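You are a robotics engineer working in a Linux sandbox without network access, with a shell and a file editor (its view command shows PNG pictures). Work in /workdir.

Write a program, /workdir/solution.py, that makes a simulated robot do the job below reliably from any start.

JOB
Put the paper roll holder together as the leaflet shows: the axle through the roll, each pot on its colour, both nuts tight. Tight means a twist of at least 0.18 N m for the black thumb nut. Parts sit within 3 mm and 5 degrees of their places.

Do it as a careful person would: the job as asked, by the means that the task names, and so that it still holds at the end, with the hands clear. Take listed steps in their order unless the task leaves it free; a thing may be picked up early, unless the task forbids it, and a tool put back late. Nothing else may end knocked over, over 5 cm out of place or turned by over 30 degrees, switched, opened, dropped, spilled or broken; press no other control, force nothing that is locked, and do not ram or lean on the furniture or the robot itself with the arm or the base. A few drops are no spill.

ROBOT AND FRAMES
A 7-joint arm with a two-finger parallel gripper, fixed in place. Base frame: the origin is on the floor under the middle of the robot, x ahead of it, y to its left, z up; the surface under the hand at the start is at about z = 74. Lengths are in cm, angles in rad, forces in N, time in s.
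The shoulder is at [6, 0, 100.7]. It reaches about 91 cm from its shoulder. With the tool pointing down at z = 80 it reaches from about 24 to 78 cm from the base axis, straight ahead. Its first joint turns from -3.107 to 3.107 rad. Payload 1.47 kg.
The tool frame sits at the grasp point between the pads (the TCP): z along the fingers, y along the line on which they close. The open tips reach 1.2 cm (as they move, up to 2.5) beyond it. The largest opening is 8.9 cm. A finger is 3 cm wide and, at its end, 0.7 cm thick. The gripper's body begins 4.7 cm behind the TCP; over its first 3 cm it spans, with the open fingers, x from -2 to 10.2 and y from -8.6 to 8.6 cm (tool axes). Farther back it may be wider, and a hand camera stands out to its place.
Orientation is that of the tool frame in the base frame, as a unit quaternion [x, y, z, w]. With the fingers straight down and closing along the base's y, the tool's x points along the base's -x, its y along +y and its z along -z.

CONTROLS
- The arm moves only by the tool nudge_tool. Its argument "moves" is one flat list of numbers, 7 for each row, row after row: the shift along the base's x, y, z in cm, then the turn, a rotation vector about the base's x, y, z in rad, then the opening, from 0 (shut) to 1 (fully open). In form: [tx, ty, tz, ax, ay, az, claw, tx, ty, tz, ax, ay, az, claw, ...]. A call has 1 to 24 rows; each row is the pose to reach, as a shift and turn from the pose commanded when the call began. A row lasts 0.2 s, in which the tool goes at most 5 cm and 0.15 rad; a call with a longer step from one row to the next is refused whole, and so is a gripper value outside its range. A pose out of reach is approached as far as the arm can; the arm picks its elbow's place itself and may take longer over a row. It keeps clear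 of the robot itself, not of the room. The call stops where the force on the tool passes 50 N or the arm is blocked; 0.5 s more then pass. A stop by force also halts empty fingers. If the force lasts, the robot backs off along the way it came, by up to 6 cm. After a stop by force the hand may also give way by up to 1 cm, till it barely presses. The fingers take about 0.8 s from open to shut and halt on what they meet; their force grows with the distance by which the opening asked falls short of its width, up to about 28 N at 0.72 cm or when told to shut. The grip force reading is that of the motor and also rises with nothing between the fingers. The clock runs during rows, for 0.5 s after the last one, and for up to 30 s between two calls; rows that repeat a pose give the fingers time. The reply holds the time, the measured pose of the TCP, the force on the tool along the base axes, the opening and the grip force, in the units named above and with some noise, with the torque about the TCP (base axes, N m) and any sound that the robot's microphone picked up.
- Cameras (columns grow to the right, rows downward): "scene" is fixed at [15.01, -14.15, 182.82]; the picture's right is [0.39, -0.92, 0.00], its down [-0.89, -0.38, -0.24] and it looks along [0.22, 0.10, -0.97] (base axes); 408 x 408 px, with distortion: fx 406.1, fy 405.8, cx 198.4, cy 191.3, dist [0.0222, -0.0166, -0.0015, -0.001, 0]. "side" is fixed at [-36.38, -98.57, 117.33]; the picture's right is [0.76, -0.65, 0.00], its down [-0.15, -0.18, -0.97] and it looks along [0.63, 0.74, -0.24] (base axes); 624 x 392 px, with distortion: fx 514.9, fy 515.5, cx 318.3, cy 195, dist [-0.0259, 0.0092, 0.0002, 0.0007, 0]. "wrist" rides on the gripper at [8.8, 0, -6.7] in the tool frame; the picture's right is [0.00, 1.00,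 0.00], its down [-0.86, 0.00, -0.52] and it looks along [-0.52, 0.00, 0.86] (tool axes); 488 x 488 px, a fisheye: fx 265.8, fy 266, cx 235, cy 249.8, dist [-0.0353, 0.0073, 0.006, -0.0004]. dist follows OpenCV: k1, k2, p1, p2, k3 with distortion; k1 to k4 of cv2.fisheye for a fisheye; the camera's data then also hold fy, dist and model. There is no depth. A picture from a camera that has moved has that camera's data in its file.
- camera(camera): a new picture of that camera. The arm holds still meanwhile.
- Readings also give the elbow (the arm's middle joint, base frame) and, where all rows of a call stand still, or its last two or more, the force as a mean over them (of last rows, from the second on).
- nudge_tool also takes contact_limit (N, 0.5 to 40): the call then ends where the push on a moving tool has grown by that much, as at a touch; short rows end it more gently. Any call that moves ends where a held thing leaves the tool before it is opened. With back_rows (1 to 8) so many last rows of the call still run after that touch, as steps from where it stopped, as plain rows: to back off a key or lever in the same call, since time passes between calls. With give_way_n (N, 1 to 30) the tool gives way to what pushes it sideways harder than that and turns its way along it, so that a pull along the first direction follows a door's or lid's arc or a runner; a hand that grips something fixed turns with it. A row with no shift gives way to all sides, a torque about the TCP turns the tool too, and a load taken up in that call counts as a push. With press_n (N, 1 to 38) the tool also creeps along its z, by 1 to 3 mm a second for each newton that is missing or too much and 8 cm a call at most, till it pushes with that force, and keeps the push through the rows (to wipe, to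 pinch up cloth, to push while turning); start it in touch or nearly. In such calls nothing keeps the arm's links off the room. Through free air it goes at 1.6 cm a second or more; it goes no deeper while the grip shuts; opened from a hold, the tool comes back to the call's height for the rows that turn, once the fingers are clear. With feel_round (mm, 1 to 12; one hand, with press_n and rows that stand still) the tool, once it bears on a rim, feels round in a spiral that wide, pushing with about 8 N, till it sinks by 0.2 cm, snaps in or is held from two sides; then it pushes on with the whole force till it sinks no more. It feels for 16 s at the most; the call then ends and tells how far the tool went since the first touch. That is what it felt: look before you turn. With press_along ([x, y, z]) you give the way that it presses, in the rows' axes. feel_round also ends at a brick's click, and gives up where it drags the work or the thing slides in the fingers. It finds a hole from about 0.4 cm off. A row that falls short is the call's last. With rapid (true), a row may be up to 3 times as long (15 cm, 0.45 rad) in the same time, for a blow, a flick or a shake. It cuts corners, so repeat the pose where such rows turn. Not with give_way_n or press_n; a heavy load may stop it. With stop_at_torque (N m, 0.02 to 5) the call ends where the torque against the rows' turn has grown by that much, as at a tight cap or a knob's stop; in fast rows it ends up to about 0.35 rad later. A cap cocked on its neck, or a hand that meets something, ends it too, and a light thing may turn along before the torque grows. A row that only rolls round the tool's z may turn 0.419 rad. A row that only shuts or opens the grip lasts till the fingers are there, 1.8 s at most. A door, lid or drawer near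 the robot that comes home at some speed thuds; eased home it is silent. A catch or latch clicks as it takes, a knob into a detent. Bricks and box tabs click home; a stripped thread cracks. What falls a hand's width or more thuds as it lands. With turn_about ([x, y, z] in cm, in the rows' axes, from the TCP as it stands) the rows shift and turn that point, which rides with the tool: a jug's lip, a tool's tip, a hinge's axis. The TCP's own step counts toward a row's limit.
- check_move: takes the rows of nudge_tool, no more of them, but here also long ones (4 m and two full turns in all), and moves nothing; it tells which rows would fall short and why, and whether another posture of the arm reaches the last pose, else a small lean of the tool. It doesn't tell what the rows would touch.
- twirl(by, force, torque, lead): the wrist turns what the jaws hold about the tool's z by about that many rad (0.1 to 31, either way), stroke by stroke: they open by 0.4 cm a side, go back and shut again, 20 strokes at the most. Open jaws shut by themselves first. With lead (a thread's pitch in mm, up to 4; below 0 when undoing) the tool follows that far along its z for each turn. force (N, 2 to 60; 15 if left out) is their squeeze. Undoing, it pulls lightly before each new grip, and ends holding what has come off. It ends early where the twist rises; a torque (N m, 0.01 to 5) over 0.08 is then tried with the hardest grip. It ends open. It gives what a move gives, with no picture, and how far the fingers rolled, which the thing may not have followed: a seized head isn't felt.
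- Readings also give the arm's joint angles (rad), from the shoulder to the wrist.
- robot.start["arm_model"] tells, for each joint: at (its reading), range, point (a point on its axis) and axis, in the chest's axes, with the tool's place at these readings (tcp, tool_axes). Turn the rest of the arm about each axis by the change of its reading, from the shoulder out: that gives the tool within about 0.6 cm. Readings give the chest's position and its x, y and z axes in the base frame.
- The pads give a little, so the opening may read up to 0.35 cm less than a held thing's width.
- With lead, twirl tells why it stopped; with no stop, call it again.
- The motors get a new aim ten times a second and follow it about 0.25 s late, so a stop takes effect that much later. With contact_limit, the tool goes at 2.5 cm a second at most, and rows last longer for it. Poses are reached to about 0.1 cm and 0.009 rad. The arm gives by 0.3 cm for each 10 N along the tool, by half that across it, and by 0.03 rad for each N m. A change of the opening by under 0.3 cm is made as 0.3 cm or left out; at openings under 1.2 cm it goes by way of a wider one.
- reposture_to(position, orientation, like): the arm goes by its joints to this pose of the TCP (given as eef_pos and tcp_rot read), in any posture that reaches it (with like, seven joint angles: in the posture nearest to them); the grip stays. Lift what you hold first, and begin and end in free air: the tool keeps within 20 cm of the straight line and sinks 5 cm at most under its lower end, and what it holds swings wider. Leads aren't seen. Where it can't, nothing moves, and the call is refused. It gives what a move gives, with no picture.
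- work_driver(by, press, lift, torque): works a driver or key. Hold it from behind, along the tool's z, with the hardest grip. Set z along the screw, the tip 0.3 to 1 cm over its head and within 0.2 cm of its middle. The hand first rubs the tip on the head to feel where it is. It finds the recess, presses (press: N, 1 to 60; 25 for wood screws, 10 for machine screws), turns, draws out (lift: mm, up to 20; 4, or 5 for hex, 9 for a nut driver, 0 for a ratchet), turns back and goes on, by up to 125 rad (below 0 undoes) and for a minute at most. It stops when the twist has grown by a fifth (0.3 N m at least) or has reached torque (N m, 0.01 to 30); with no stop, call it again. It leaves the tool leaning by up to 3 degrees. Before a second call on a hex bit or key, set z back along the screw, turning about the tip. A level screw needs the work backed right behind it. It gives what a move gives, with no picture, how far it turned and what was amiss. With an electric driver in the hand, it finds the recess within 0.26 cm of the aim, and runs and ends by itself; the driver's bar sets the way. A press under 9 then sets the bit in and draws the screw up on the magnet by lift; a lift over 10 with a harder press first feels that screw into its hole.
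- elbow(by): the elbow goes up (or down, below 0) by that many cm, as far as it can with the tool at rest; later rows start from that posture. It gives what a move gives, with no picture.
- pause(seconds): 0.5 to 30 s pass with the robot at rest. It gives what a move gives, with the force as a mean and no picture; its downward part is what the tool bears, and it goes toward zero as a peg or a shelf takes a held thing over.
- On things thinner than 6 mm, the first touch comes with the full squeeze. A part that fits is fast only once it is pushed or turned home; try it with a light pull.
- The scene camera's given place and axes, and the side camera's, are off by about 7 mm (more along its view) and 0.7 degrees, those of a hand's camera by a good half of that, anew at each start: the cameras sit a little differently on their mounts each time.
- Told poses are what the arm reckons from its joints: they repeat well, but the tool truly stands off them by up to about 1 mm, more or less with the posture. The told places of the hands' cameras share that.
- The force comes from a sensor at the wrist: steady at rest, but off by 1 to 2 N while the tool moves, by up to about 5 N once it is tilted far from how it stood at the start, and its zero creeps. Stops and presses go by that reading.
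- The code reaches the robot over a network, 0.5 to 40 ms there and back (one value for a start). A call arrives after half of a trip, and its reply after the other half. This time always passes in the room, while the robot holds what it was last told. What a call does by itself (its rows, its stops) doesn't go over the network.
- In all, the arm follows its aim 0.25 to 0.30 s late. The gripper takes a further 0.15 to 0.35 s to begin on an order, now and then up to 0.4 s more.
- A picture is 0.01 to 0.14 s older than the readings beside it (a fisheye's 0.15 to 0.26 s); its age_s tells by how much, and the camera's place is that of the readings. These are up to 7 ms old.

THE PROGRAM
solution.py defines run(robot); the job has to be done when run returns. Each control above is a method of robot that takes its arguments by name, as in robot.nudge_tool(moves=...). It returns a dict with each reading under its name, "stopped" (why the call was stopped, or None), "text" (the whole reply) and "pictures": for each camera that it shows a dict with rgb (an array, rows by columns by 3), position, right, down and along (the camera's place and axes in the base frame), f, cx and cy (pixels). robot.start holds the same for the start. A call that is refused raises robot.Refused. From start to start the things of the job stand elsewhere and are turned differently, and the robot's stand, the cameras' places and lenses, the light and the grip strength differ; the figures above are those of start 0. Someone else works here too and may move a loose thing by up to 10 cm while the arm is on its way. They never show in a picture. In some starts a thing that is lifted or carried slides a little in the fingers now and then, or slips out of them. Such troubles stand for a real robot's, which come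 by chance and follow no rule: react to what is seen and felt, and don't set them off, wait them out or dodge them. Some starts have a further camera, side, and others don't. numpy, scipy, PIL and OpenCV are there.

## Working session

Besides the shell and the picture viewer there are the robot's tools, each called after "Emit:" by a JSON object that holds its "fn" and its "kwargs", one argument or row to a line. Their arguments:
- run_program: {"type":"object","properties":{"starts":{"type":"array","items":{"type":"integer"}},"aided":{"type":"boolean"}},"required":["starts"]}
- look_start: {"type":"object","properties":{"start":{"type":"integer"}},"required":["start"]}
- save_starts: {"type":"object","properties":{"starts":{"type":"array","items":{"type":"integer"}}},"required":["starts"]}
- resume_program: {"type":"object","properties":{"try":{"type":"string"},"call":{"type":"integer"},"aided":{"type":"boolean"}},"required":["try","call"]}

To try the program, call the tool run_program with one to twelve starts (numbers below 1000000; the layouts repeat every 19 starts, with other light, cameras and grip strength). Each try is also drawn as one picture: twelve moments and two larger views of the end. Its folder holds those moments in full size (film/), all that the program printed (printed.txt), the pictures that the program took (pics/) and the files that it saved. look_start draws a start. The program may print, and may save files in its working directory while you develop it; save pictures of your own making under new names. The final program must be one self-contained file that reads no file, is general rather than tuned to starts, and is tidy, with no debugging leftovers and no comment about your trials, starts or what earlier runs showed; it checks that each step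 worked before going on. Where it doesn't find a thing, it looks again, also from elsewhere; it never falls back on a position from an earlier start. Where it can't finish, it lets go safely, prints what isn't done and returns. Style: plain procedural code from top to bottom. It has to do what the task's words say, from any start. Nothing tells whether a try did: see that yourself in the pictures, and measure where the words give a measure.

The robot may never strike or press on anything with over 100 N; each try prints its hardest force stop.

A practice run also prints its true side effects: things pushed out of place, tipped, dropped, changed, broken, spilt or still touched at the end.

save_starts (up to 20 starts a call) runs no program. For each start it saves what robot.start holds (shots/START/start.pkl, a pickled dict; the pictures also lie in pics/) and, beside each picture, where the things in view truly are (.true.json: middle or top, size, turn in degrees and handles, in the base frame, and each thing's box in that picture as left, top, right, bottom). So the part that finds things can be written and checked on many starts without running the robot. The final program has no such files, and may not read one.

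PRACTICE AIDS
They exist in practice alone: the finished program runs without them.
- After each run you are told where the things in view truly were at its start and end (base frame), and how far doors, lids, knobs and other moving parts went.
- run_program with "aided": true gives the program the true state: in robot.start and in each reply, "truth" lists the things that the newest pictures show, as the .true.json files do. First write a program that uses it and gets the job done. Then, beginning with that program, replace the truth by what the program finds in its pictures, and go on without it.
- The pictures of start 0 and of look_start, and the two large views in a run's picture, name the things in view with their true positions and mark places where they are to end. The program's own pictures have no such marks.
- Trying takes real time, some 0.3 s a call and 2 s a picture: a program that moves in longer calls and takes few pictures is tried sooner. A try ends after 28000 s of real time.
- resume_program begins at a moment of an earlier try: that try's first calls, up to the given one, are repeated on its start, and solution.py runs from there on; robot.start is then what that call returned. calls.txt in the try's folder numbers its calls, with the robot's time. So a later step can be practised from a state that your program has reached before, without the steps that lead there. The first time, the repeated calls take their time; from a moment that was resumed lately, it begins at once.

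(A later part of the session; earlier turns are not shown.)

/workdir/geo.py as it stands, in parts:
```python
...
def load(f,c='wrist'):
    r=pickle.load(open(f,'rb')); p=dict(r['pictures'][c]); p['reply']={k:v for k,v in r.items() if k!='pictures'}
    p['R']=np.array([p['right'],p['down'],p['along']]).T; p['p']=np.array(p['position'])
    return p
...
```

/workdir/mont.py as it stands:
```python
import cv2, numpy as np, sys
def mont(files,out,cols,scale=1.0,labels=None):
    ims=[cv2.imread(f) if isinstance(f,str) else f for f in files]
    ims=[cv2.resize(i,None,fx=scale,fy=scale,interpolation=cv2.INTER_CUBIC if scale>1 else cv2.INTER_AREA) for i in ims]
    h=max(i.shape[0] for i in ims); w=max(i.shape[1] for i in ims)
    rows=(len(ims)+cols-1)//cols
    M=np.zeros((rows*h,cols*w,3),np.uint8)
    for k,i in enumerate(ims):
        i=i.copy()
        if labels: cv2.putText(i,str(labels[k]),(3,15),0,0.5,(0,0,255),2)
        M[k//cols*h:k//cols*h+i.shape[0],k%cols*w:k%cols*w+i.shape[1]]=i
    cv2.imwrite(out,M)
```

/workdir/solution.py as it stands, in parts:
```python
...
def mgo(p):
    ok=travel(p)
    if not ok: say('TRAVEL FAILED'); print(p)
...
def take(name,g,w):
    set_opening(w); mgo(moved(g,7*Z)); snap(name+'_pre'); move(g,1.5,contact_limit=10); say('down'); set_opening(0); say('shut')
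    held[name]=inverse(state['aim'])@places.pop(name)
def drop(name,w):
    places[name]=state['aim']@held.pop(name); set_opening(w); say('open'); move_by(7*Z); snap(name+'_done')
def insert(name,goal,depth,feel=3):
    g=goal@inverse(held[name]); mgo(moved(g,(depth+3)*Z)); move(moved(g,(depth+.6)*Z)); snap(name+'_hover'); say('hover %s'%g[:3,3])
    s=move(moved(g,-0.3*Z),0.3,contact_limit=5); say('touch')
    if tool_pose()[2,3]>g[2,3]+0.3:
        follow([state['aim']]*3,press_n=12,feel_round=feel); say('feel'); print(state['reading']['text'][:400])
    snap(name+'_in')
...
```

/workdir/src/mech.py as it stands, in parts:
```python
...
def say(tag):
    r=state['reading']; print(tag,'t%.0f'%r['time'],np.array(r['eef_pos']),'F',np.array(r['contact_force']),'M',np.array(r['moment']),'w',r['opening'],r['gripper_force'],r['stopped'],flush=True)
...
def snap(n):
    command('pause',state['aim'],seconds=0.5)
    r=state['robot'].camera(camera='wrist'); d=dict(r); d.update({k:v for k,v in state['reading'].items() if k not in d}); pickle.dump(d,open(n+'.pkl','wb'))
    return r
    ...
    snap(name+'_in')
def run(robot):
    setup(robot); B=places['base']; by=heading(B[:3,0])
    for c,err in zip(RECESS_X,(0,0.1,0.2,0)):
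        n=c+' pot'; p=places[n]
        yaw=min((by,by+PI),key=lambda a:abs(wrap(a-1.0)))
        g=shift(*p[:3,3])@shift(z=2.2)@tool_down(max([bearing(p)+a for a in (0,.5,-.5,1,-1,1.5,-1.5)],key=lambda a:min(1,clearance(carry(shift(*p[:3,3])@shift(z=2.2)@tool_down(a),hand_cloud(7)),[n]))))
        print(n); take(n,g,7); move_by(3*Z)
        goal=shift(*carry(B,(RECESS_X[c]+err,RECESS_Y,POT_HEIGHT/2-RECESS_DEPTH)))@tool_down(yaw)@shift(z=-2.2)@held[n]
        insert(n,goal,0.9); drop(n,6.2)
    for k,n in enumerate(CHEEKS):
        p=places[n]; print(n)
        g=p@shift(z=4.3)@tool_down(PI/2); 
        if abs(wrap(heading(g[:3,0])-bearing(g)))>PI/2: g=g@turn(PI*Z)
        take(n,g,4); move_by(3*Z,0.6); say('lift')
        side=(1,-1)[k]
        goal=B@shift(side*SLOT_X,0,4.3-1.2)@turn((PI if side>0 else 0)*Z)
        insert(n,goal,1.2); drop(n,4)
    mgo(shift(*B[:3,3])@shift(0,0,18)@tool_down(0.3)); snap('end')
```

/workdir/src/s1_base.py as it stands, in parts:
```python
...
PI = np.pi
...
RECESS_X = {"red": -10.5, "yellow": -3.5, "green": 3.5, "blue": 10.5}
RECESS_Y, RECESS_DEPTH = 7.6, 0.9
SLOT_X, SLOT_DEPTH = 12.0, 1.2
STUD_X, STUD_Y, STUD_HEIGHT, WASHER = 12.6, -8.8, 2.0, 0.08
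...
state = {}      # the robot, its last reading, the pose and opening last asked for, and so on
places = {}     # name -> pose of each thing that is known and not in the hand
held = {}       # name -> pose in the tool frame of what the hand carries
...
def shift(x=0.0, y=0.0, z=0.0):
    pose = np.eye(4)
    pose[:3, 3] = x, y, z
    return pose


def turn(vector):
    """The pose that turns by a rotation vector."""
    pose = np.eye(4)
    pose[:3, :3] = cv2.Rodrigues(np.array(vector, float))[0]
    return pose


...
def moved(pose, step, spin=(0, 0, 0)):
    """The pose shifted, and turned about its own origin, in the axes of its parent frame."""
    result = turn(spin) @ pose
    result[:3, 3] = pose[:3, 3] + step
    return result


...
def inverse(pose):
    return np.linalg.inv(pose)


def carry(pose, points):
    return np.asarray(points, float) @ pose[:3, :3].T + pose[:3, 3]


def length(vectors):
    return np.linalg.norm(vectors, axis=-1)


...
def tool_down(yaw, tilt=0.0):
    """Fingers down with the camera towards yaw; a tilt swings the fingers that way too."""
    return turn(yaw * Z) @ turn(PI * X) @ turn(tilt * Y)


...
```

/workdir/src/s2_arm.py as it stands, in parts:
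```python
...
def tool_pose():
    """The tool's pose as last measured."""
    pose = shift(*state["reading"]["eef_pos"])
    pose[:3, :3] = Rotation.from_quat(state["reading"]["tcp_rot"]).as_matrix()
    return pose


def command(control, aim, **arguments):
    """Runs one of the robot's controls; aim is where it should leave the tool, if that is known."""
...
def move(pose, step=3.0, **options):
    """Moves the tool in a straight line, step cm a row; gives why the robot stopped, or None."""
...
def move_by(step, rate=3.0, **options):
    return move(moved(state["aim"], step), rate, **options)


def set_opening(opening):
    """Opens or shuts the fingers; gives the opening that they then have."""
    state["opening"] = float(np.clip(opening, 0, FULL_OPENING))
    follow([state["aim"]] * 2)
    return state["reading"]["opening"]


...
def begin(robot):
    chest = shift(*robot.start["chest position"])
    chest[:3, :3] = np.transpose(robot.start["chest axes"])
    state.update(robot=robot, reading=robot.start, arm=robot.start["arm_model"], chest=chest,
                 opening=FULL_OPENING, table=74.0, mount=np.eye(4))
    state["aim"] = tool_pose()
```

View /workdir/runs/006_start9/film.png

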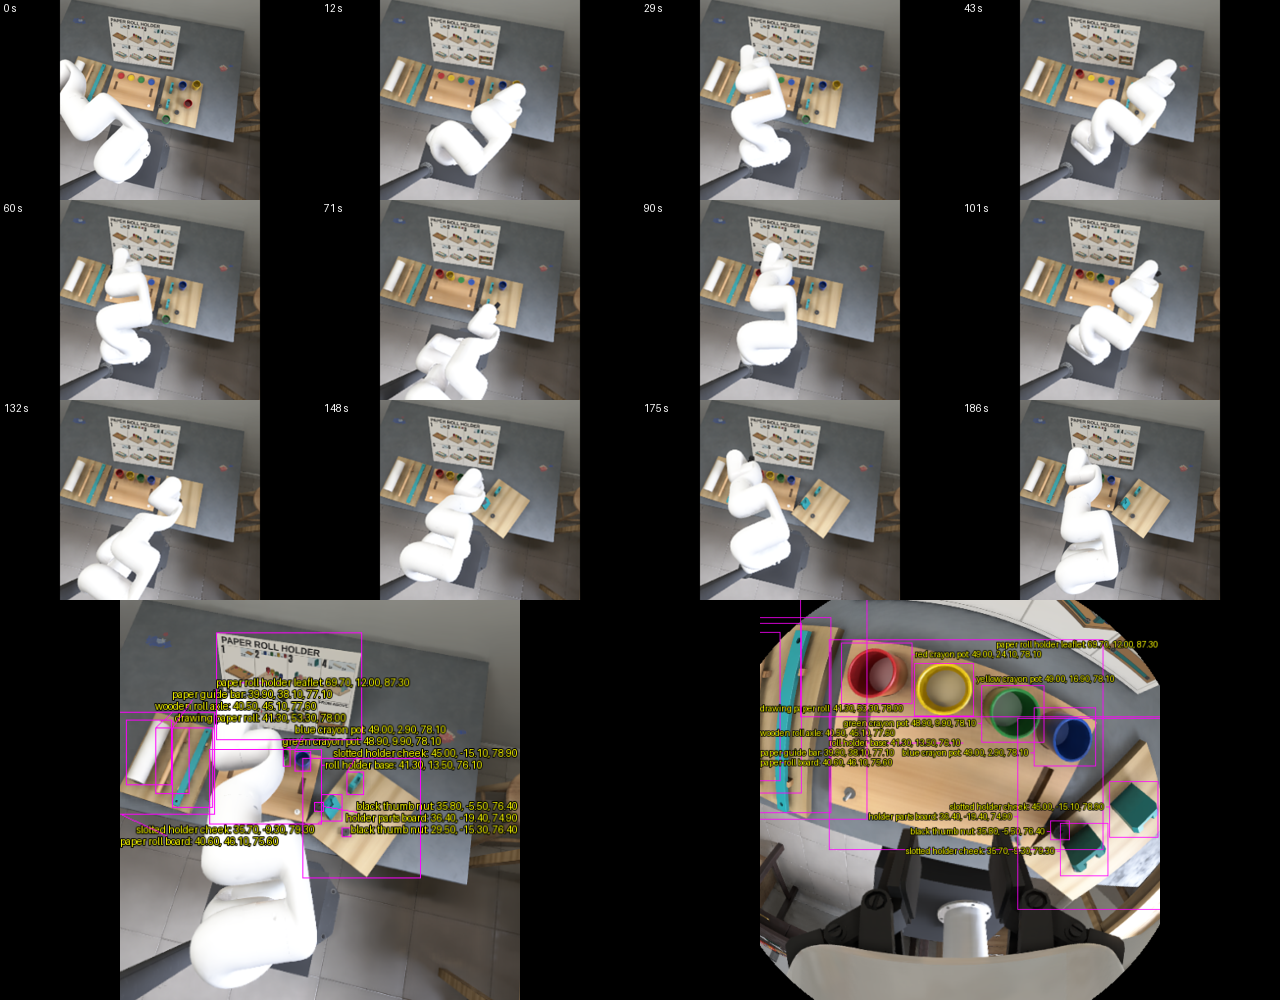

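```bash
cd /workdir; sed -n 157,168p runs/006_start9/log.txt | sed 's/| chest position[^|]*| chest axes[^|]*//; s/| joints allow[^|]*//; s/| elbow[^|]*//' | cut -c1-600; python3 - <<'E'
from geo import *
from mont import mont
L=[load(f'runs/006_start9/{n}.pkl')['rgb'][...,::-1] for n in ['green pot_pre','green pot_hover','green pot_in','first cheek_pre','first cheek_hover','second cheek_hover']]
mont(L,'v/a.png',3)
E
```

```text
pause {'seconds': 0.5}
   time: 132.7 | eef_pos: [35.5, -10.71, 90.21] | tcp_rot: [1.0, -0.011, 0.001, -0.001] | contact_force: [-0.3, -0.1, 0.2] | mean force: [-0.14, 0.19, 0.27] | moment: [0.03, -0.03, 0.01] | opening: 4.0 | gripper_force: 0.0 | joint angles: [-0.351, -0.457, 0.002, 2.674, 0.003, 0.923, -0.33] 
nudge_tool {'contact_limit': 10}
   time: 136.0 | eef_pos: [35.52, -10.74, 83.22] | tcp_rot: [1.0, -0.011, 0.001, -0.001] | contact_force: [0.2, 0.4, 0.5] | moment: [-0.06, 0.03, 0.01] | opening: 4.0 | gripper_force: 0.1 | joint angles: [-0.346, -0.288, -0.003, 2.772, 0.002, 0.656, -0.33] 
nudge_tool {}
   time: 137.6 | eef_pos: [35.51, -10.73, 83.19] | tcp_rot: [1.0, -0.011, 0.001, -0.001] | contact_force: [0.1, 0.4, 0.6] | mean force: [-0.04, 0.45, 0.46] | moment: [-0.06, 0.03, 0.01] | opening: 1.61 | gripper_force: 26.4 | joint angles: [-0.346, -0.288, -0.003, 2.773, 0.002, 0.654, -0.332] 
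nudge_tool {}
   time: 139.3 | eef_pos: [35.5, -10.68, 86.23] | tcp_rot: [1.0, -0.011, 0.001, -0.001] | contact_force: [0.0, 0.2, -0.1] | moment: [-0.03, 0.04, 0.01] | opening: 1.61 | gripper_force: 25.7 | joint angles: [-0.344, -0.374, -0.005, 2.738, 0.0, 0.775, -0.328] 
nudge_tool {}
   time: 141.4 | eef_pos: [36.91, -7.85, 86.02] | tcp_rot: [0.93, -0.367, 0.0, 0.001] | contact_force: [-0.3, -0.3, 0.1] | moment: [0.05, -0.04, 0.01] | opening: 0.0 | gripper_force: 20.1 | joint angles: [-0.415, -0.353, 0.175, 2.723, 0.082, 0.766, 0.442] | stopped in row 7: the held thing left the tool; the commanded pose is now the measured one
pause {'seconds': 0.5}
   time: 142.4 | eef_pos: [36.94, -7.87, 86.05] | tcp_rot: [0.931, -0.366, 0.0, 0.001] | contact_force: [-0.1, 0.1, 0.3] | mean force: [-0.23, 0.03, 0.13] | moment: [-0.01, -0.01, 0.0] | opening: 0.0 | gripper_force: 20.2 | joint angles: [-0.414, -0.353, 0.173, 2.723, 0.082, 0.766, 0.436] 
```

View /workdir/v/a.png

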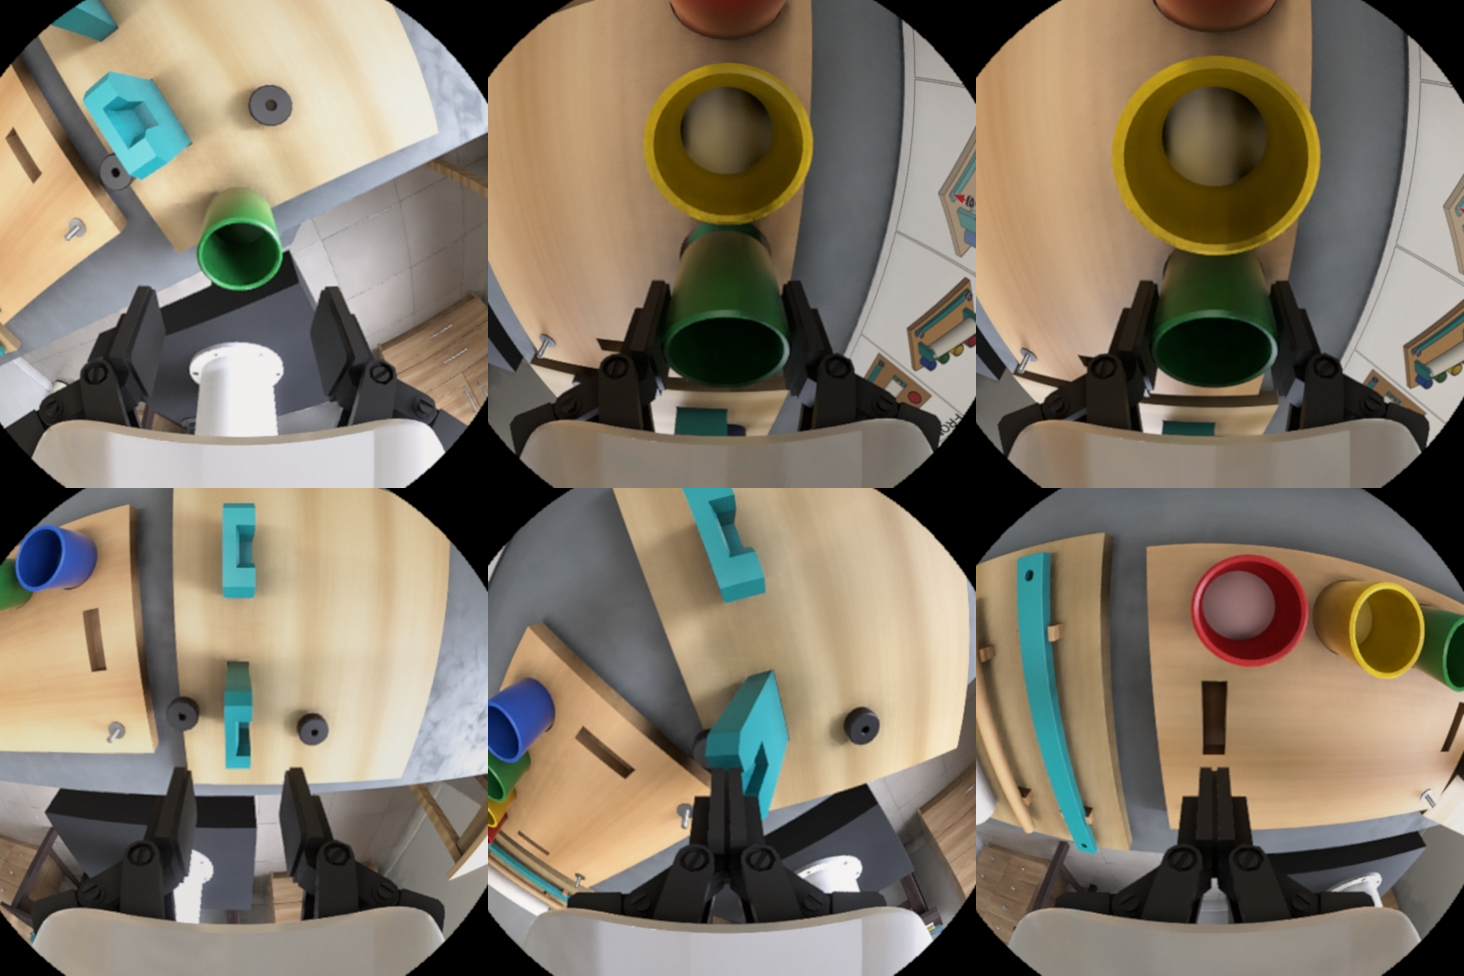

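```bash
cd /workdir; sed -n 88,104p runs/006_start9/calls.txt | cut -c1-150
python3 - <<'E'
s=open('src/mech.py').read()
i=s.index('def run(robot)')
open('src/mlib.py','w').write(s[:i])
E
cat > src/m2.py <<'E'
def run(robot):
    state.update(robot=robot, reading=robot.start, arm=None, chest=None, opening=4.0, table=74.0); state['aim']=tool_pose()
    print(list(robot.start))
    say('start'); snap('a0'); set_opening(0); say('shut'); snap('a1')
    for i in range(8):
        move_by(0.5*Z,0.3); command('pause',state['aim'],seconds=0.5); say('up'); print('    ',state['reading'].get('mean force'))
        if i%2: snap('b%d'%i)
    pickle.dump(state['robot'].camera(camera='side'),open('side.pkl','wb'))
E
cat src/s1_base.py src/s2_arm.py src/mlib.py src/m2.py > solution.py
```

```text
88 124.6 s camera
89 126.0 s nudge_tool
90 127.1 s nudge_tool
91 128.1 s pause
92 128.1 s camera
93 129.5 s nudge_tool
94 131.6 s reposture_to
95 132.7 s pause
96 132.7 s camera
97 136.0 s nudge_tool
98 137.6 s nudge_tool
99 139.3 s nudge_tool
100 141.4 s nudge_tool
101 142.4 s pause
102 142.5 s camera
103 147.8 s nudge_tool
104 150.8 s nudge_tool
```

Emit:
{"fn": "resume_program", "kwargs": {
  "try": "006_start9",
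  "call": 97,
  "aided": true
}}

```text
start 9: the program ran to its end; ended at 159 s after 30 calls; force stops 0; side effects: holder cheek0 is still touched; picture: runs/007_start9/film.png
truly, at the start (base frame, cm): roll holder base middle [41.4, 13.5, 76.1], turned -90.0 degrees; slotted holder cheek middle [35.5, -10.7, 78.9], turned -91.0 degrees; slotted holder cheek middle [46.5, -10.9, 78.9], turned -91.0 degrees; green crayon pot middle [26.0, -11.5, 78.6], turned -49.0 degrees; red crayon pot middle [38.4, -22.8, 78.6], turned 137.0 degrees; blue crayon pot middle [49.4, -17.4, 78.6], turned 4.0 degrees; yellow crayon pot middle [51.8, -26.0, 78.6], turned 150.0 degrees; drawing paper roll middle [41.3, 53.3, 78.0], turned -5.0 degrees; wooden roll axle middle [40.5, 45.1, 77.6], turned -5.0 degrees; paper guide bar middle [39.9, 38.1, 77.1], turned -5.0 degrees; black thumb nut middle [32.3, -17.4, 76.4], turned -91.0 degrees; black thumb nut middle [34.1, -6.0, 76.4], turned -101.0 degrees; paper roll board middle [40.6, 46.1, 75.6], turned -95.0 degrees
truly, at the end (base frame, cm): roll holder base middle [41.3, 13.5, 76.1], turned -90.0 degrees; slotted holder cheek middle [35.4, -10.7, 81.4], turned -91.0 degrees; slotted holder cheek middle [46.5, -10.9, 78.9], turned -91.0 degrees; green crayon pot middle [48.9, 9.9, 78.1], turned 71.0 degrees; red crayon pot middle [49.0, 24.1, 78.1], turned -91.0 degrees; blue crayon pot middle [49.0, 2.9, 78.1], turned 145.0 degrees; yellow crayon pot middle [49.0, 16.9, 78.1], turned -90.0 degrees; drawing paper roll middle [41.3, 53.3, 78.0], turned -5.0 degrees; wooden roll axle middle [40.5, 45.1, 77.6], turned -5.0 degrees; paper guide bar middle [39.9, 38.1, 77.1], turned -5.0 degrees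; black thumb nut middle [32.3, -17.4, 76.4], turned -91.0 degrees; black thumb nut middle [34.0, -6.0, 76.4], turned -101.0 degrees; holder parts board middle [40.3, -18.3, 74.9], turned -91.0 degrees; paper roll holder leaflet middle [69.7, 12.0, 87.3], turned -87.0 degrees
['stopped', 'text', 'time', 'eef_pos', 'tcp_rot', 'contact_force', 'moment', 'opening', 'gripper_force', 'joint angles', 'elbow', "joints allow a turn about the tool's z of", 'chest position', 'chest axes', 'truth', 'pictures', 'arm_model']
start t136 [ 35.54 -10.71  83.24] F [0.2 0.4 0.5] M [-0.06  0.03  0.01] w 4.0 0.0 None
shut t139 [ 35.53 -10.71  83.24] F [-0.1  0.3  0.5] M [-0.09 -0.02  0.01] w 1.61 25.9 None
up t142 [ 35.48 -10.72  83.66] F [-0.3  0.2 -0.3] M [-0.03 -0.03  0.01] w 1.61 26.3 None
     [-0.13, 0.32, -0.29]
up t144 [ 35.49 -10.69  84.15] F [-0.2  0.3 -0.6] M [-0.03 -0.02  0.  ] w 1.61 25.7 None
     [-0.32, 0.14, -0.44]
up t147 [ 35.56 -10.67  84.72] F [-0.1  0.1  0.5] M [-0.01 -0.03  0.  ] w 1.61 25.9 None
     [-0.31, 0.14, 0.35]
up t148 [ 35.53 -10.64  85.19] F [-0.1  0.  -0.6] M [ 0.01 -0.03  0.01] w 1.61 25.5 None
     [-0.01, 0.16, -0.37]
up t152 [ 35.55 -10.64  85.75] F [-0.2  0.  -0.3] M [ 0.01 -0.02  0.01] w 1.61 25.7 None
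     [-0.29, 0.01, -0.37]
up t154 [ 35.55 -10.73  86.2 ] F [-0.3 -0.1 -0.5] M [ 0.02 -0.05  0.  ] w 1.61 26.5 None
     [-0.39, 0.0, -0.4]
up t156 [ 35.53 -10.69  86.71] F [ 0.2  0.3 -0.4] M [-0.04  0.04  0.  ] w 1.61 26.1 None
     [-0.02, 0.29, -0.31]
up t158 [ 35.49 -10.71  87.18] F [ 0.  -0.1 -0.6] M [0.02 0.01 0.  ] w 1.61 26.5 None
     [-0.1, 0.01, -0.57]
```

```bash
cd /workdir; python3 - <<'E'
from geo import *
from mont import mont
L=[load(f'runs/007_start9/{n}.pkl')['rgb'][150:440,130:340,::-1] for n in ['a1','b1','b3','b5','b7']]
mont(L,'v/a.png',5,1.4)
for n in ['a1','b1','b3','b5','b7']:
    r=load(f'runs/007_start9/{n}.pkl')['reply']; print(r['eef_pos'],[t['centre'] for t in r['truth'] if 'cheek' in t['name']])
E
```

```text
[35.53, -10.71, 83.24] [[35.5, -10.7, 78.9], [46.5, -10.9, 78.9]]
[35.49, -10.69, 84.15] [[35.4, -10.6, 79.9], [46.5, -10.9, 78.9]]
[35.53, -10.64, 85.19] [[35.4, -10.6, 79.4], [46.5, -10.9, 78.9]]
[35.55, -10.73, 86.2] [[35.4, -10.7, 80.4], [46.5, -10.9, 78.9]]
[35.49, -10.71, 87.18] [[35.3, -10.7, 81.4], [46.5, -10.9, 78.9]]
```

View /workdir/v/a.png

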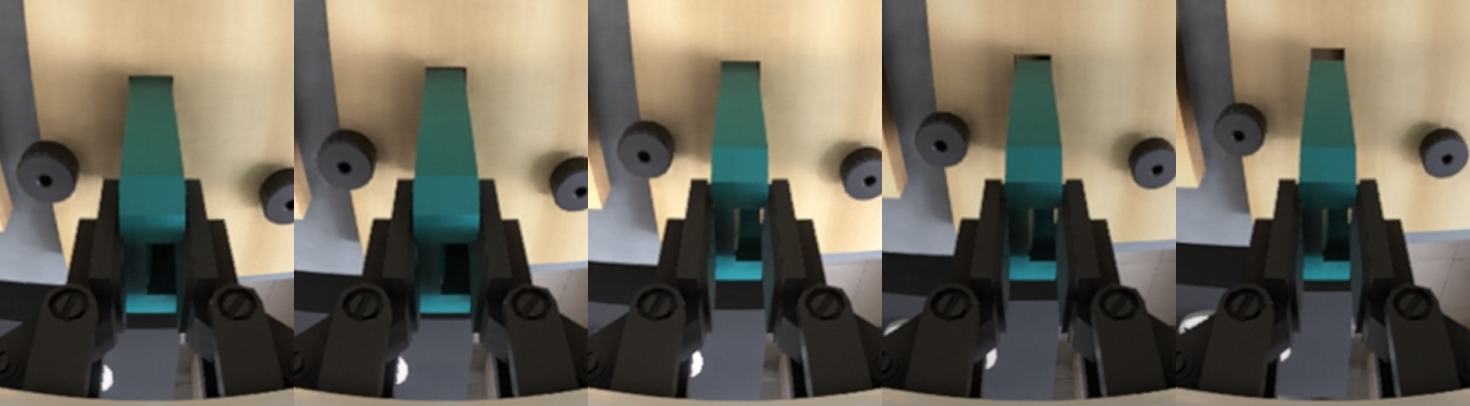

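```bash
cd /workdir; cat > src/m3.py <<'E'
def T(x,y,z,yaw): return shift(x,y,z)@turn(np.radians(yaw)*Z)
def regrip(name,key):
    r=snap(name+'_held'); exp=state['aim']@held[name]
    t=min([t for t in r['truth'] if key in t['name']],key=lambda t:length(np.array(t['centre'])-exp[:3,3]))
    d=np.array(t['centre'])-exp[:3,3]; print('  slid',d,t['yaw'],t['tilt'])
    if length(d)>0.25: held[name]=inverse(state['aim'])@moved(exp,d)
def setup9(robot):
    begin(robot); state['opening']=robot.start['opening']
    B=places['base']=T(41.35,13.5,76.3,-90)
    for c in RECESS_X: places[c+' pot']=B@shift(RECESS_X[c],RECESS_Y,1.8)
    places.update({'first cheek':T(35.5,-10.7,78.9,-91),'second cheek':T(46.5,-10.9,78.9,-91),'roll':T(41.3,53.3,78,-5),'axle':T(40.5,45.1,77.6,-5),'bar':T(39.9,38.1,77.1,-5),
      'first nut':T(32.3,-17.4,76.45,0),'second nut':T(34.1,-6,76.45,0),'leaflet':T(69.7,12,74,3),'roll board':T(40.6,46.1,75.8,-5),'parts board':T(40.3,-18.3,75.8,-1)})
    return B
def run(robot):
    B=setup9(robot)
    for n,side,yaw,err in (('first cheek',1,-PI/2,0),('second cheek',-1,PI/2,0.15)):
        p=places[n]; print(n)
        g=p@shift(z=2.3)@tool_down(yaw)
        take(n,g,4); move_by(5*Z,0.6); say('lift'); regrip(n,'cheek')
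        goal=B@shift(side*SLOT_X+err,0,4.3-1.2)@turn((PI if side>0 else 0)*Z)
        insert(n,goal,1.2); move_by(-0.5*Z,0.2,contact_limit=12); say('push'); drop(n,4)
    print('axle'); A=places['axle']; R=places['roll']
    take('axle',A@shift(-2.4,0,1.1)@tool_down(0),3.6); move_by(4*Z,1); regrip('axle','axle')
    at=lambda x,z=0: R@shift(x,0,z)@inverse(held['axle'])
    mgo(at(-24.5,0)); snap('axle_hover'); say('hover')
    move(at(-20.5),0.4,contact_limit=3); say('tip in'); snap('axle_tip')
    move(at(-10.3),0.8,contact_limit=4); say('in')
    places['axle']=state['aim']@held.pop('axle'); set_opening(3.6); move_by(5*Z); set_opening(0); snap('axle_half')
    push=lambda x,z=1.4: R@shift(x-1.5,0,z)@tool_down(0)
    move(push(-23.5,6)); move(push(-23.5),1,contact_limit=5); move(push(-11.9),0.6,contact_limit=5); say('pushed'); move(push(-13)); move_by(8*Z); r=snap('axle_in')
    print([(t['name'],t['centre'],t['yaw']) for t in r['truth'] if 'axle' in t['name'] or 'paper roll' in t['name']])
E
cat src/s1_base.py src/s2_arm.py src/mlib.py src/m3.py > solution.py
```

```text
(no output)
```

Emit:
{"fn": "resume_program", "kwargs": {
  "try": "006_start9",
  "call": 92,
  "aided": true
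}}

```text
start 9: the program ran to its end; ended at 226 s after 75 calls; force stops 0; side effects: none; picture: runs/008_start9/film.png
truly, at the start (base frame, cm): roll holder base middle [41.4, 13.5, 76.1], turned -90.0 degrees; slotted holder cheek middle [35.5, -10.7, 78.9], turned -91.0 degrees; slotted holder cheek middle [46.5, -10.9, 78.9], turned -91.0 degrees; green crayon pot middle [26.0, -11.5, 78.6], turned -49.0 degrees; red crayon pot middle [38.4, -22.8, 78.6], turned 137.0 degrees; blue crayon pot middle [49.4, -17.4, 78.6], turned 4.0 degrees; yellow crayon pot middle [51.8, -26.0, 78.6], turned 150.0 degrees; drawing paper roll middle [41.3, 53.3, 78.0], turned -5.0 degrees; wooden roll axle middle [40.5, 45.1, 77.6], turned -5.0 degrees; paper guide bar middle [39.9, 38.1, 77.1], turned -5.0 degrees; black thumb nut middle [32.3, -17.4, 76.4], turned -91.0 degrees; black thumb nut middle [34.1, -6.0, 76.4], turned -101.0 degrees; paper roll board middle [40.6, 46.1, 75.6], turned -95.0 degrees
truly, at the end (base frame, cm): roll holder base middle [41.3, 13.5, 76.1], turned -90.0 degrees; slotted holder cheek middle [40.8, -6.4, 77.2], turned 89.0 degrees; slotted holder cheek middle [34.1, 11.3, 77.0], turned 126.0 degrees; green crayon pot middle [49.0, 10.0, 78.1], turned 70.0 degrees; red crayon pot middle [49.0, 24.1, 78.1], turned -91.0 degrees; blue crayon pot middle [48.9, 2.9, 78.1], turned 148.0 degrees; yellow crayon pot middle [49.0, 16.9, 78.1], turned -90.0 degrees; drawing paper roll middle [41.5, 53.2, 78.0], turned -5.0 degrees; wooden roll axle middle [41.3, 53.2, 77.8], turned -5.0 degrees; paper guide bar middle [39.9, 38.1, 77.1], turned -5.0 degrees; black thumb nut middle [32.3, -17.4, 76.4], turned -91.0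 degrees; black thumb nut middle [34.1, -6.0, 76.4], turned -101.0 degrees; paper roll board middle [40.6, 46.1, 75.6], turned -95.0 degrees
F [-0.2  0.5 -0.2] M [-0.06 -0.01  0.01] w 1.61 25.7 None
  slid [ 0.3  0.1 -1.8] -91.0 14
TRAVEL FAILED t150 [41.02 -0.32 87.7 ] F [0.3 1.3 0.3] M [-0.1   0.06  0.01] w 0.0 20.7 the held thing left the tool; the commanded pose is now the measured one
[[ 1.    0.   -0.   41.65]
 [-0.   -1.   -0.    1.61]
 [ 0.    0.   -1.   87.7 ]
 [ 0.    0.    0.    1.  ]]
hover [41.65  1.61 83.5 ] t153 [41.69  1.49 85.3 ] F [-0.1  0.1  0.3] M [0. 0. 0.] w 0.0 20.7 None
touch t154 [41.67  1.51 83.18] F [-0.2  0.   0.3] M [ 0.   -0.02  0.  ] w 0.0 20.3 None
push t157 [41.65  1.51 82.76] F [-0.1 -0.1  0.4] M [ 0.03 -0.01  0.  ] w 0.0 19.6 None
open t158 [41.66  1.51 82.76] F [-0.1  0.   0.4] M [0.01 0.   0.  ] w 4.0 0.0 None
second cheek
down t167 [ 46.64 -10.84  85.34] F [0.3 0.1 0.5] M [0.   0.05 0.  ] w 4.0 0.1 stopped in row 3: the force on the tool changed by as much as was asked; the commanded pose now lies on the row's line, as far along as the tool got
shut t169 [ 46.53 -10.85  85.33] F [-0.2  0.2 -0.1] M [ 0.11 -0.03  0.01] w 1.61 25.9 None
lift t172 [ 46.5  -10.91  90.3 ] F [-0.2  0.  -0.5] M [ 0.01 -0.02  0.01] w 1.61 25.9 None
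  slid [-0.   0.  -0.1] -91.0 1
TRAVEL FAILED t175 [48.21  7.58 95.8 ] F [-0.4  0.4  0. ] M [-0.05 -0.05  0.  ] w 0.0 21.3 the held thing left the tool; the commanded pose is now the measured one
[[ 1.   -0.    0.   41.49]
 [-0.   -1.   -0.   25.41]
 [ 0.    0.   -1.   90.04]
 [ 0.    0.    0.    1.  ]]
hover [41.49 25.41 85.84] t178 [41.45 25.33 87.6 ] F [-0.4  0.2  0.2] M [-0.02 -0.04  0.01] w 0.0 21.2 None
touch t180 [41.48 25.37 85.56] F [-0.2  0.   0.4] M [ 0.01 -0.03  0.  ] w 0.0 20.7 None
push t182 [41.51 25.37 85.07] F [ 0.  -0.2  0. ] M [0.04 0.01 0.01] w 0.0 20.9 None
open t184 [41.49 25.38 85.06] F [0.2 0.  0.1] M [0.   0.03 0.  ] w 4.0 0.0 None
axle
down t193 [38.14 45.32 78.73] F [ 0.3 -0.2  0.5] M [0.04 0.06 0.01] w 3.59 0.1 None
shut t195 [38.13 45.31 78.7 ] F [ 0.  -0.1  0.6] M [0.01 0.   0.  ] w 1.56 25.8 None
  slid [0. 0. 0.] -5.0 0
hover t201 [14.49 55.61 79.08] F [ 0.   0.1 -0.1] M [0.   0.02 0.01] w 1.56 26.2 None
tip in t204 [18.45 55.32 79.07] F [-0.2 -0.1  0.3] M [ 0.02 -0.02  0.  ] w 1.56 25.7 None
in t209 [28.65 54.41 79.1 ] F [ 0.   0.4 -0.1] M [-0.05  0.03  0.  ] w 1.56 25.8 None
pushed t223 [27.95 54.42 79.4 ] F [-0.1 -0.1  0.1] M [0.02 0.   0.  ] w 0.0 18.4 None
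[('drawing paper roll', [41.5, 53.2, 78.0], -5.0), ('wooden roll axle', [41.3, 53.2, 77.8], -5.0), ('paper roll board', [40.6, 46.1, 75.6], -95.0)]
```

```bash
cd /workdir; head -5 runs/008_start9/printed.txt|cut -c1-200; sed 's/| chest position[^|]*| chest axes[^|]*//; s/| joints allow[^|]*//; s/| elbow[^|]*//; s/| joint angles[^|]*//; s/| moment[^|]*//' runs/008_start9/log.txt | sed -n 1,26p | grep time | cut -c1-330; python3 - <<'E'
from geo import *
from mont import mont
N=['first cheek_pre','first cheek_held','first cheek_hover','second cheek_pre','second cheek_held','axle_hover']
L=[load(f'runs/008_start9/{n}.pkl')['rgb'][...,::-1] for n in N]
mont(L,'v/a.png',3)
for n in N:
    r=load(f'runs/008_start9/{n}.pkl')['reply']; print(n,[(t['centre'],t['yaw'],t['tilt']) for t in r['truth'] if 'cheek' in t['name'] or 'parts' in t['name']])
E
```

```text
first cheek
down t140 [ 35.54 -10.72  81.16] F [-0.5  0.   0.8] M [ 0.02 -0.06  0.01] w 4.0 0.1 None
shut t142 [ 35.53 -10.71  81.15] F [-0.1  0.   0.4] M [0.02 0.   0.  ] w 1.61 25.9 None
lift t144 [ 35.52 -10.69  86.22] F [-0.2  0.5 -0.2] M [-0.06 -0.01  0.01] w 1.61 25.7 None
  slid [ 0.3  0.1 -1.8] -91.0 14
   time: 129.5 | eef_pos: [49.18, 2.8, 87.38] | tcp_rot: [0.697, 0.717, -0.014, -0.007] | contact_force: [-0.5, 0.3, 0.3] | mean force: [-0.31, 0.22, 0.34] | opening: 4.0 | gripper_force: 0.0 
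   time: 132.7 | eef_pos: [42.9, -5.26, 88.51] | tcp_rot: [0.925, -0.38, -0.008, 0.003] | contact_force: [-0.1, -0.1, 0.3] | opening: 4.0 | gripper_force: 0.1 
   time: 135.9 | eef_pos: [35.52, -10.71, 88.26] | tcp_rot: [0.01, 1.0, -0.001, 0.002] | contact_force: [0.2, 0.4, 0.7] | opening: 4.0 | gripper_force: 0.1 
   time: 136.9 | eef_pos: [35.52, -10.71, 88.24] | tcp_rot: [0.009, 1.0, 0.0, 0.002] | contact_force: [-0.1, 0.5, 0.3] | mean force: [-0.08, 0.48, 0.35] | opening: 4.0 | gripper_force: 0.0 
   time: 140.2 | eef_pos: [35.54, -10.72, 81.16] | tcp_rot: [0.009, 1.0, 0.0, 0.001] | contact_force: [-0.5, 0.0, 0.8] | opening: 4.0 | gripper_force: 0.1 
   time: 141.8 | eef_pos: [35.53, -10.71, 81.15] | tcp_rot: [0.009, 1.0, 0.0, 0.001] | contact_force: [-0.1, 0.0, 0.4] | mean force: [-0.2, 0.05, 0.54] | opening: 1.61 | gripper_force: 25.9 
   time: 144.2 | eef_pos: [35.52, -10.69, 86.22] | tcp_rot: [0.009, 1.0, 0.0, 0.001] | contact_force: [-0.2, 0.5, -0.2] | opening: 1.61 | gripper_force: 25.7 
   time: 145.2 | eef_pos: [35.49, -10.68, 86.18] | tcp_rot: [0.009, 1.0, 0.0, 0.001] | contact_force: [-0.1, 0.6, 0.1] | mean force: [-0.19, 0.51, -0.15] | opening: 1.61 | gripper_force: 26.0 
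   time: 146.0 | eef_pos: [35.47, -10.67, 87.38] | tcp_rot: [0.009, 1.0, 0.0, 0.001] | contact_force: [0.1, 0.0, -0.5] | opening: 1.61 | gripper_force: 26.4 
   time: 148.3 | eef_pos: [39.13, -5.01, 87.6] | tcp_rot: [-0.704, 0.71, 0.001, 0.001] | contact_force: [-0.3, 0.1, -0.3] | opening: 1.61 | gripper_force: 25.8 
   time: 150.2 | eef_pos: [41.02, -0.32, 87.7] | tcp_rot: [0.975, -0.223, 0.001, 0.001] | contact_force: [0.3, 1.3, 0.3] | opening: 0.0 | gripper_force: 20.7 | stopped: the held thing left the tool; the commanded pose is now the measured one
   time: 151.6 | eef_pos: [41.7, 1.5, 85.28] | tcp_rot: [1.0, -0.005, -0.001, 0.003] | contact_force: [0.1, 0.2, 0.3] | opening: 0.0 | gripper_force: 20.3 
   time: 152.6 | eef_pos: [41.69, 1.49, 85.3] | tcp_rot: [1.0, -0.006, -0.001, 0.002] | contact_force: [-0.1, 0.1, 0.3] | mean force: [-0.08, 0.03, 0.23] | opening: 0.0 | gripper_force: 20.7 
first cheek_pre [([35.5, -10.7, 78.9], -91.0, 0), ([46.5, -10.9, 78.9], -91.0, 0), ([40.3, -18.3, 74.9], -91.0, 0)]
first cheek_held [([35.8, -10.6, 82.1], -91.0, 14), ([46.5, -10.9, 78.9], -91.0, 0), ([40.3, -18.3, 74.9], -91.0, 0)]
first cheek_hover [([42.4, -6.9, 77.6], 89.0, 57), ([46.5, -11.4, 78.9], -91.0, 9), ([40.3, -18.3, 74.9], -91.0, 0)]
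second cheek_pre [([42.4, -6.9, 77.6], 89.0, 57), ([46.5, -11.4, 78.9], -91.0, 9), ([40.3, -18.3, 74.9], -91.0, 0)]
second cheek_held [([40.8, -6.4, 77.2], 89.0, 55), ([46.5, -10.9, 83.8], -91.0, 1), ([40.3, -18.3, 74.9], -91.0, 0)]
axle_hover [([40.8, -6.4, 77.2], 89.0, 55), ([34.1, 11.3, 77.0], 126.0, 90)]
```

View /workdir/v/a.png

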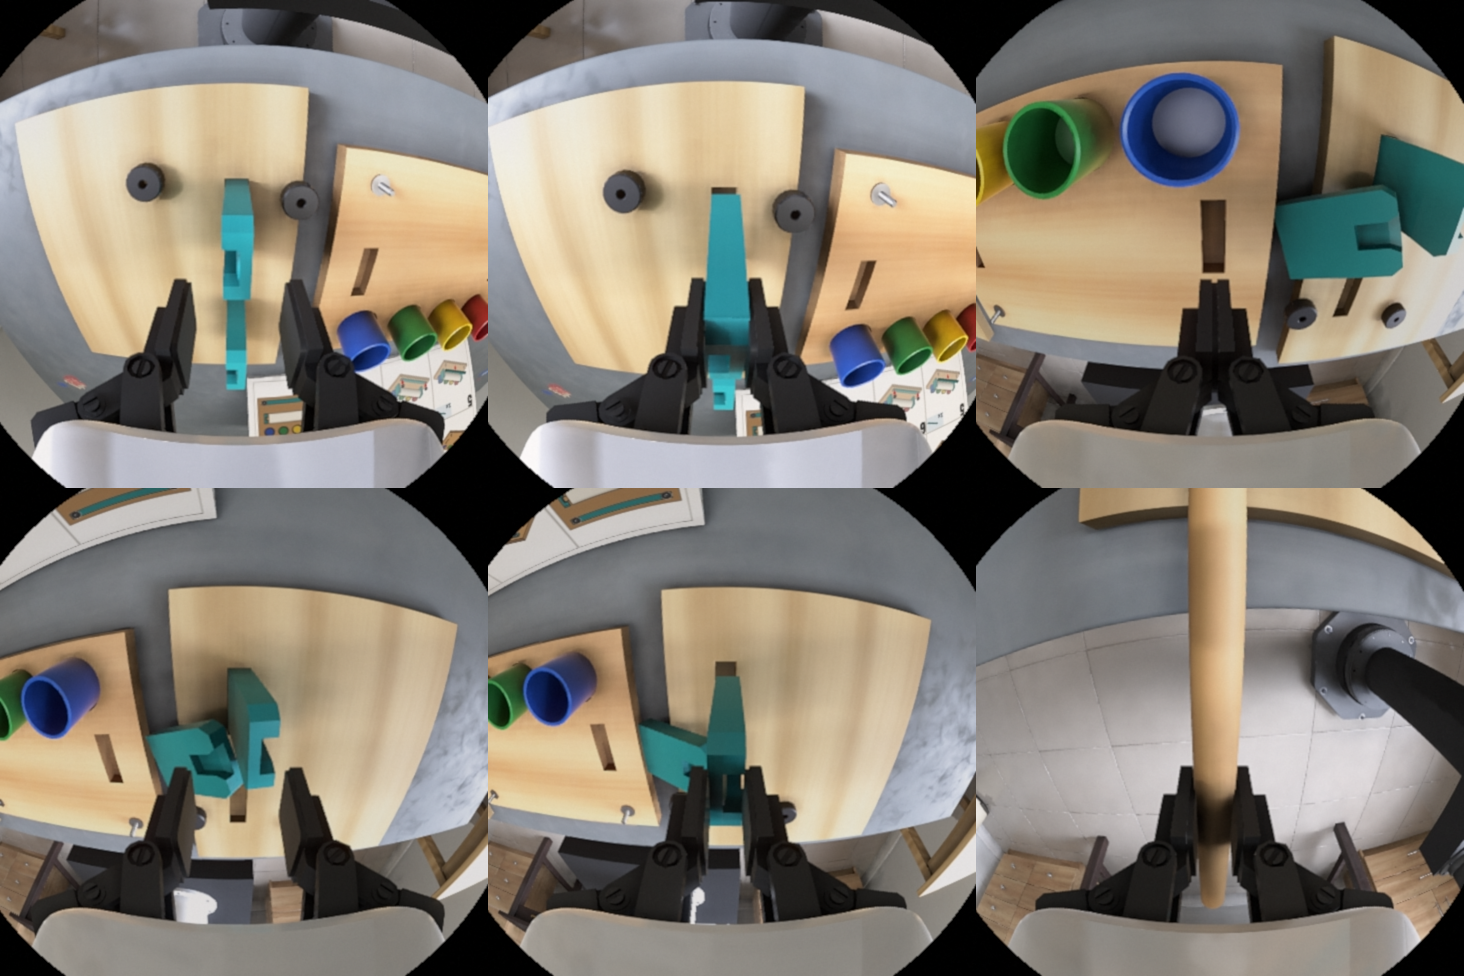

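```bash
cd /workdir; python3 - <<'E'
s=open('src/m3.py').read()
open('src/mlib.py','a').write(s[:s.index('def run(robot)')])
E
cat > src/m4.py <<'E'
def tt(r,key): return [(t['centre'],t['yaw'],t['tilt']) for t in r['truth'] if key in t['name']]
def run(robot):
    B=setup9(robot)
    print('bar'); A=places['bar']
    take('bar',A@shift(3.0,0,1.3)@tool_down(0),4); move_by(4*Z,1); regrip('bar','guide bar')
    goal=B@shift(0,STUD_Y,0.58)
    insert('bar',goal,1.95); drop('bar',4)
    for n,side in (('first nut',1),('second nut',-1)):
        print(n); p=places[n]
        g=p@shift(z=2.05)@tool_down(-0.3 if side>0 else 0.0)
        take(n,g,4.2); move_by(4*Z,1); regrip(n,'nut')
        g=shift(*carry(B,(side*STUD_X,STUD_Y,2.0+0.65+2.05)))@tool_down(0.0)
        mgo(moved(g,3*Z)); move(moved(g,0.6*Z)); print(tt(snap(n+'_hover'),'nut'))
        move(moved(g,-1*Z),0.2,contact_limit=3); say('touch'); print(tt(snap(n+'_touch'),'nut'))
        held.clear()
        for i in range(4):
            command('twirl',None,by=6.3 if i==0 else 25,lead=1.0,torque=0.25); say('twirl'); print(state['reading']['text'].split('chest axes')[1][60:400], state['reading']['joint angles'][6]); print(tt(snap(n+'_tw%d'%i),'nut'))
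            if 'twist' in state['reading']['text']: break
        state['opening']=4.2; move_by(6*Z); snap(n+'_done')
E
cat src/s1_base.py src/s2_arm.py src/mlib.py src/m4.py > solution.py
```

```text
(no output)
```

Emit:
{"fn": "resume_program", "kwargs": {
  "try": "006_start9",
  "call": 92,
  "aided": true
}}

```text
start 9: the program ran to its end; ended at 265 s after 98 calls; force stops 0; side effects: none; picture: runs/009_start9/film.png
truly, at the start (base frame, cm): roll holder base middle [41.4, 13.5, 76.1], turned -90.0 degrees; slotted holder cheek middle [35.5, -10.7, 78.9], turned -91.0 degrees; slotted holder cheek middle [46.5, -10.9, 78.9], turned -91.0 degrees; green crayon pot middle [26.0, -11.5, 78.6], turned -49.0 degrees; red crayon pot middle [38.4, -22.8, 78.6], turned 137.0 degrees; blue crayon pot middle [49.4, -17.4, 78.6], turned 4.0 degrees; yellow crayon pot middle [51.8, -26.0, 78.6], turned 150.0 degrees; drawing paper roll middle [41.3, 53.3, 78.0], turned -5.0 degrees; wooden roll axle middle [40.5, 45.1, 77.6], turned -5.0 degrees; paper guide bar middle [39.9, 38.1, 77.1], turned -5.0 degrees; black thumb nut middle [32.3, -17.4, 76.4], turned -91.0 degrees; black thumb nut middle [34.1, -6.0, 76.4], turned -101.0 degrees; paper roll board middle [40.6, 46.1, 75.6], turned -95.0 degrees
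truly, at the end (base frame, cm): roll holder base middle [41.3, 13.5, 76.1], turned -90.0 degrees; slotted holder cheek middle [35.4, -11.2, 78.9], turned -91.0 degrees; slotted holder cheek middle [46.5, -10.9, 78.9], turned -91.0 degrees; green crayon pot middle [48.9, 9.9, 78.1], turned 71.0 degrees; red crayon pot middle [49.0, 24.1, 78.1], turned -91.0 degrees; blue crayon pot middle [49.0, 2.9, 78.1], turned 145.0 degrees; yellow crayon pot middle [49.0, 16.9, 78.1], turned -90.0 degrees; drawing paper roll middle [41.3, 53.3, 78.0], turned -5.0 degrees; wooden roll axle middle [40.5, 45.1, 77.6], turned -5.0 degrees; paper guide bar middle [40.7, 38.1, 77.1], turned -5.0 degrees; black thumb nut middle [32.1, -18.2, 76.4], turned -96.0 degrees; black thumb nut middle [34.0, -6.0, 76.4], turned -101.0 degrees; paper roll board middle [40.6, 46.1, 75.6], turned -95.0 degrees; paper roll holder leaflet middle [69.7, 12.0, 87.3], turned -87.0 degrees
01  0.02  0.01] w 0.0 21.1 the jaws are shut, and hold nothing
s rolled: 0.0
strokes: 0
stopped: the jaws are shut, and hold nothing 0.031
[([32.1, -18.2, 76.4], -96.0, 0), ([34.0, -6.0, 76.4], -101.0, 0)]
twirl t221 [32.59  0.93 80.71] F [0.  0.1 0.1] M [-0.01  0.02  0.01] w 0.0 20.9 the jaws are shut, and hold nothing
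s rolled: 0.0
strokes: 0
stopped: the jaws are shut, and hold nothing 0.031
[([32.1, -18.2, 76.4], -96.0, 0), ([34.0, -6.0, 76.4], -101.0, 0)]
twirl t224 [32.59  0.93 80.71] F [-0.1  0.2  0. ] M [-0.02 -0.01  0.02] w 0.0 21.5 the jaws are shut, and hold nothing
s rolled: 0.0
strokes: 0
stopped: the jaws are shut, and hold nothing 0.031
[([32.1, -18.2, 76.4], -96.0, 0), ([34.0, -6.0, 76.4], -101.0, 0)]
second nut
down t235 [34.2  -6.07 79.93] F [-1.2  0.8  3. ] M [-0.18 -0.04 -0.06] w 4.21 0.0 stopped in row 5: the force on the tool changed by as much as was asked; the commanded pose now lies on the row's line, as far along as the tool got
shut t237 [34.1  -5.97 79.94] F [0.1 0.2 0.6] M [-0.01  0.02  0.  ] w 0.0 20.5 None
  slid [-0.1   0.   -4.05] -101.0 0
[([32.1, -18.2, 76.4], -96.0, 0), ([34.0, -6.0, 76.4], -101.0, 0)]
touch t250 [32.58 26.16 80.7 ] F [-0.1  0.2  0.4] M [-0.01 -0.02  0.  ] w 0.0 19.4 stopped in row 7: the force on the tool changed by as much as was asked; the commanded pose now lies on the row's line, as far along as the tool got
[([32.1, -18.2, 76.4], -96.0, 0), ([34.0, -6.0, 76.4], -101.0, 0)]
twirl t253 [32.57 26.15 80.71] F [-0.2  0.3  0.3] M [-0.03 -0.02  0.  ] w 0.0 21.0 the jaws are shut, and hold nothing
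s rolled: 0.0
strokes: 0
stopped: the jaws are shut, and hold nothing 0.778
[([32.1, -18.2, 76.4], -96.0, 0), ([34.0, -6.0, 76.4], -101.0, 0)]
twirl t256 [32.57 26.15 80.71] F [-0.3  0.2  0.3] M [-0.03 -0.03  0.  ] w 0.0 20.4 the jaws are shut, and hold nothing
s rolled: 0.0
strokes: 0
stopped: the jaws are shut, and hold nothing 0.778
[([32.1, -18.2, 76.4], -96.0, 0), ([34.0, -6.0, 76.4], -101.0, 0)]
twirl t259 [32.57 26.15 80.71] F [0.  0.3 0.2] M [-0.03  0.01  0.  ] w 0.0 20.1 the jaws are shut, and hold nothing
s rolled: 0.0
strokes: 0
stopped: the jaws are shut, and hold nothing 0.778
[([32.1, -18.2, 76.4], -96.0, 0), ([34.0, -6.0, 76.4], -101.0, 0)]
twirl t262 [32.57 26.15 80.71] F [-0.1  0.5  0.2] M [-0.06 -0.01  0.  ] w 0.0 20.9 the jaws are shut, and hold nothing
s rolled: 0.0
strokes: 0
stopped: the jaws are shut, and hold nothing 0.778
[([32.1, -18.2, 76.4], -96.0, 0), ([34.0, -6.0, 76.4], -101.0, 0)]
```

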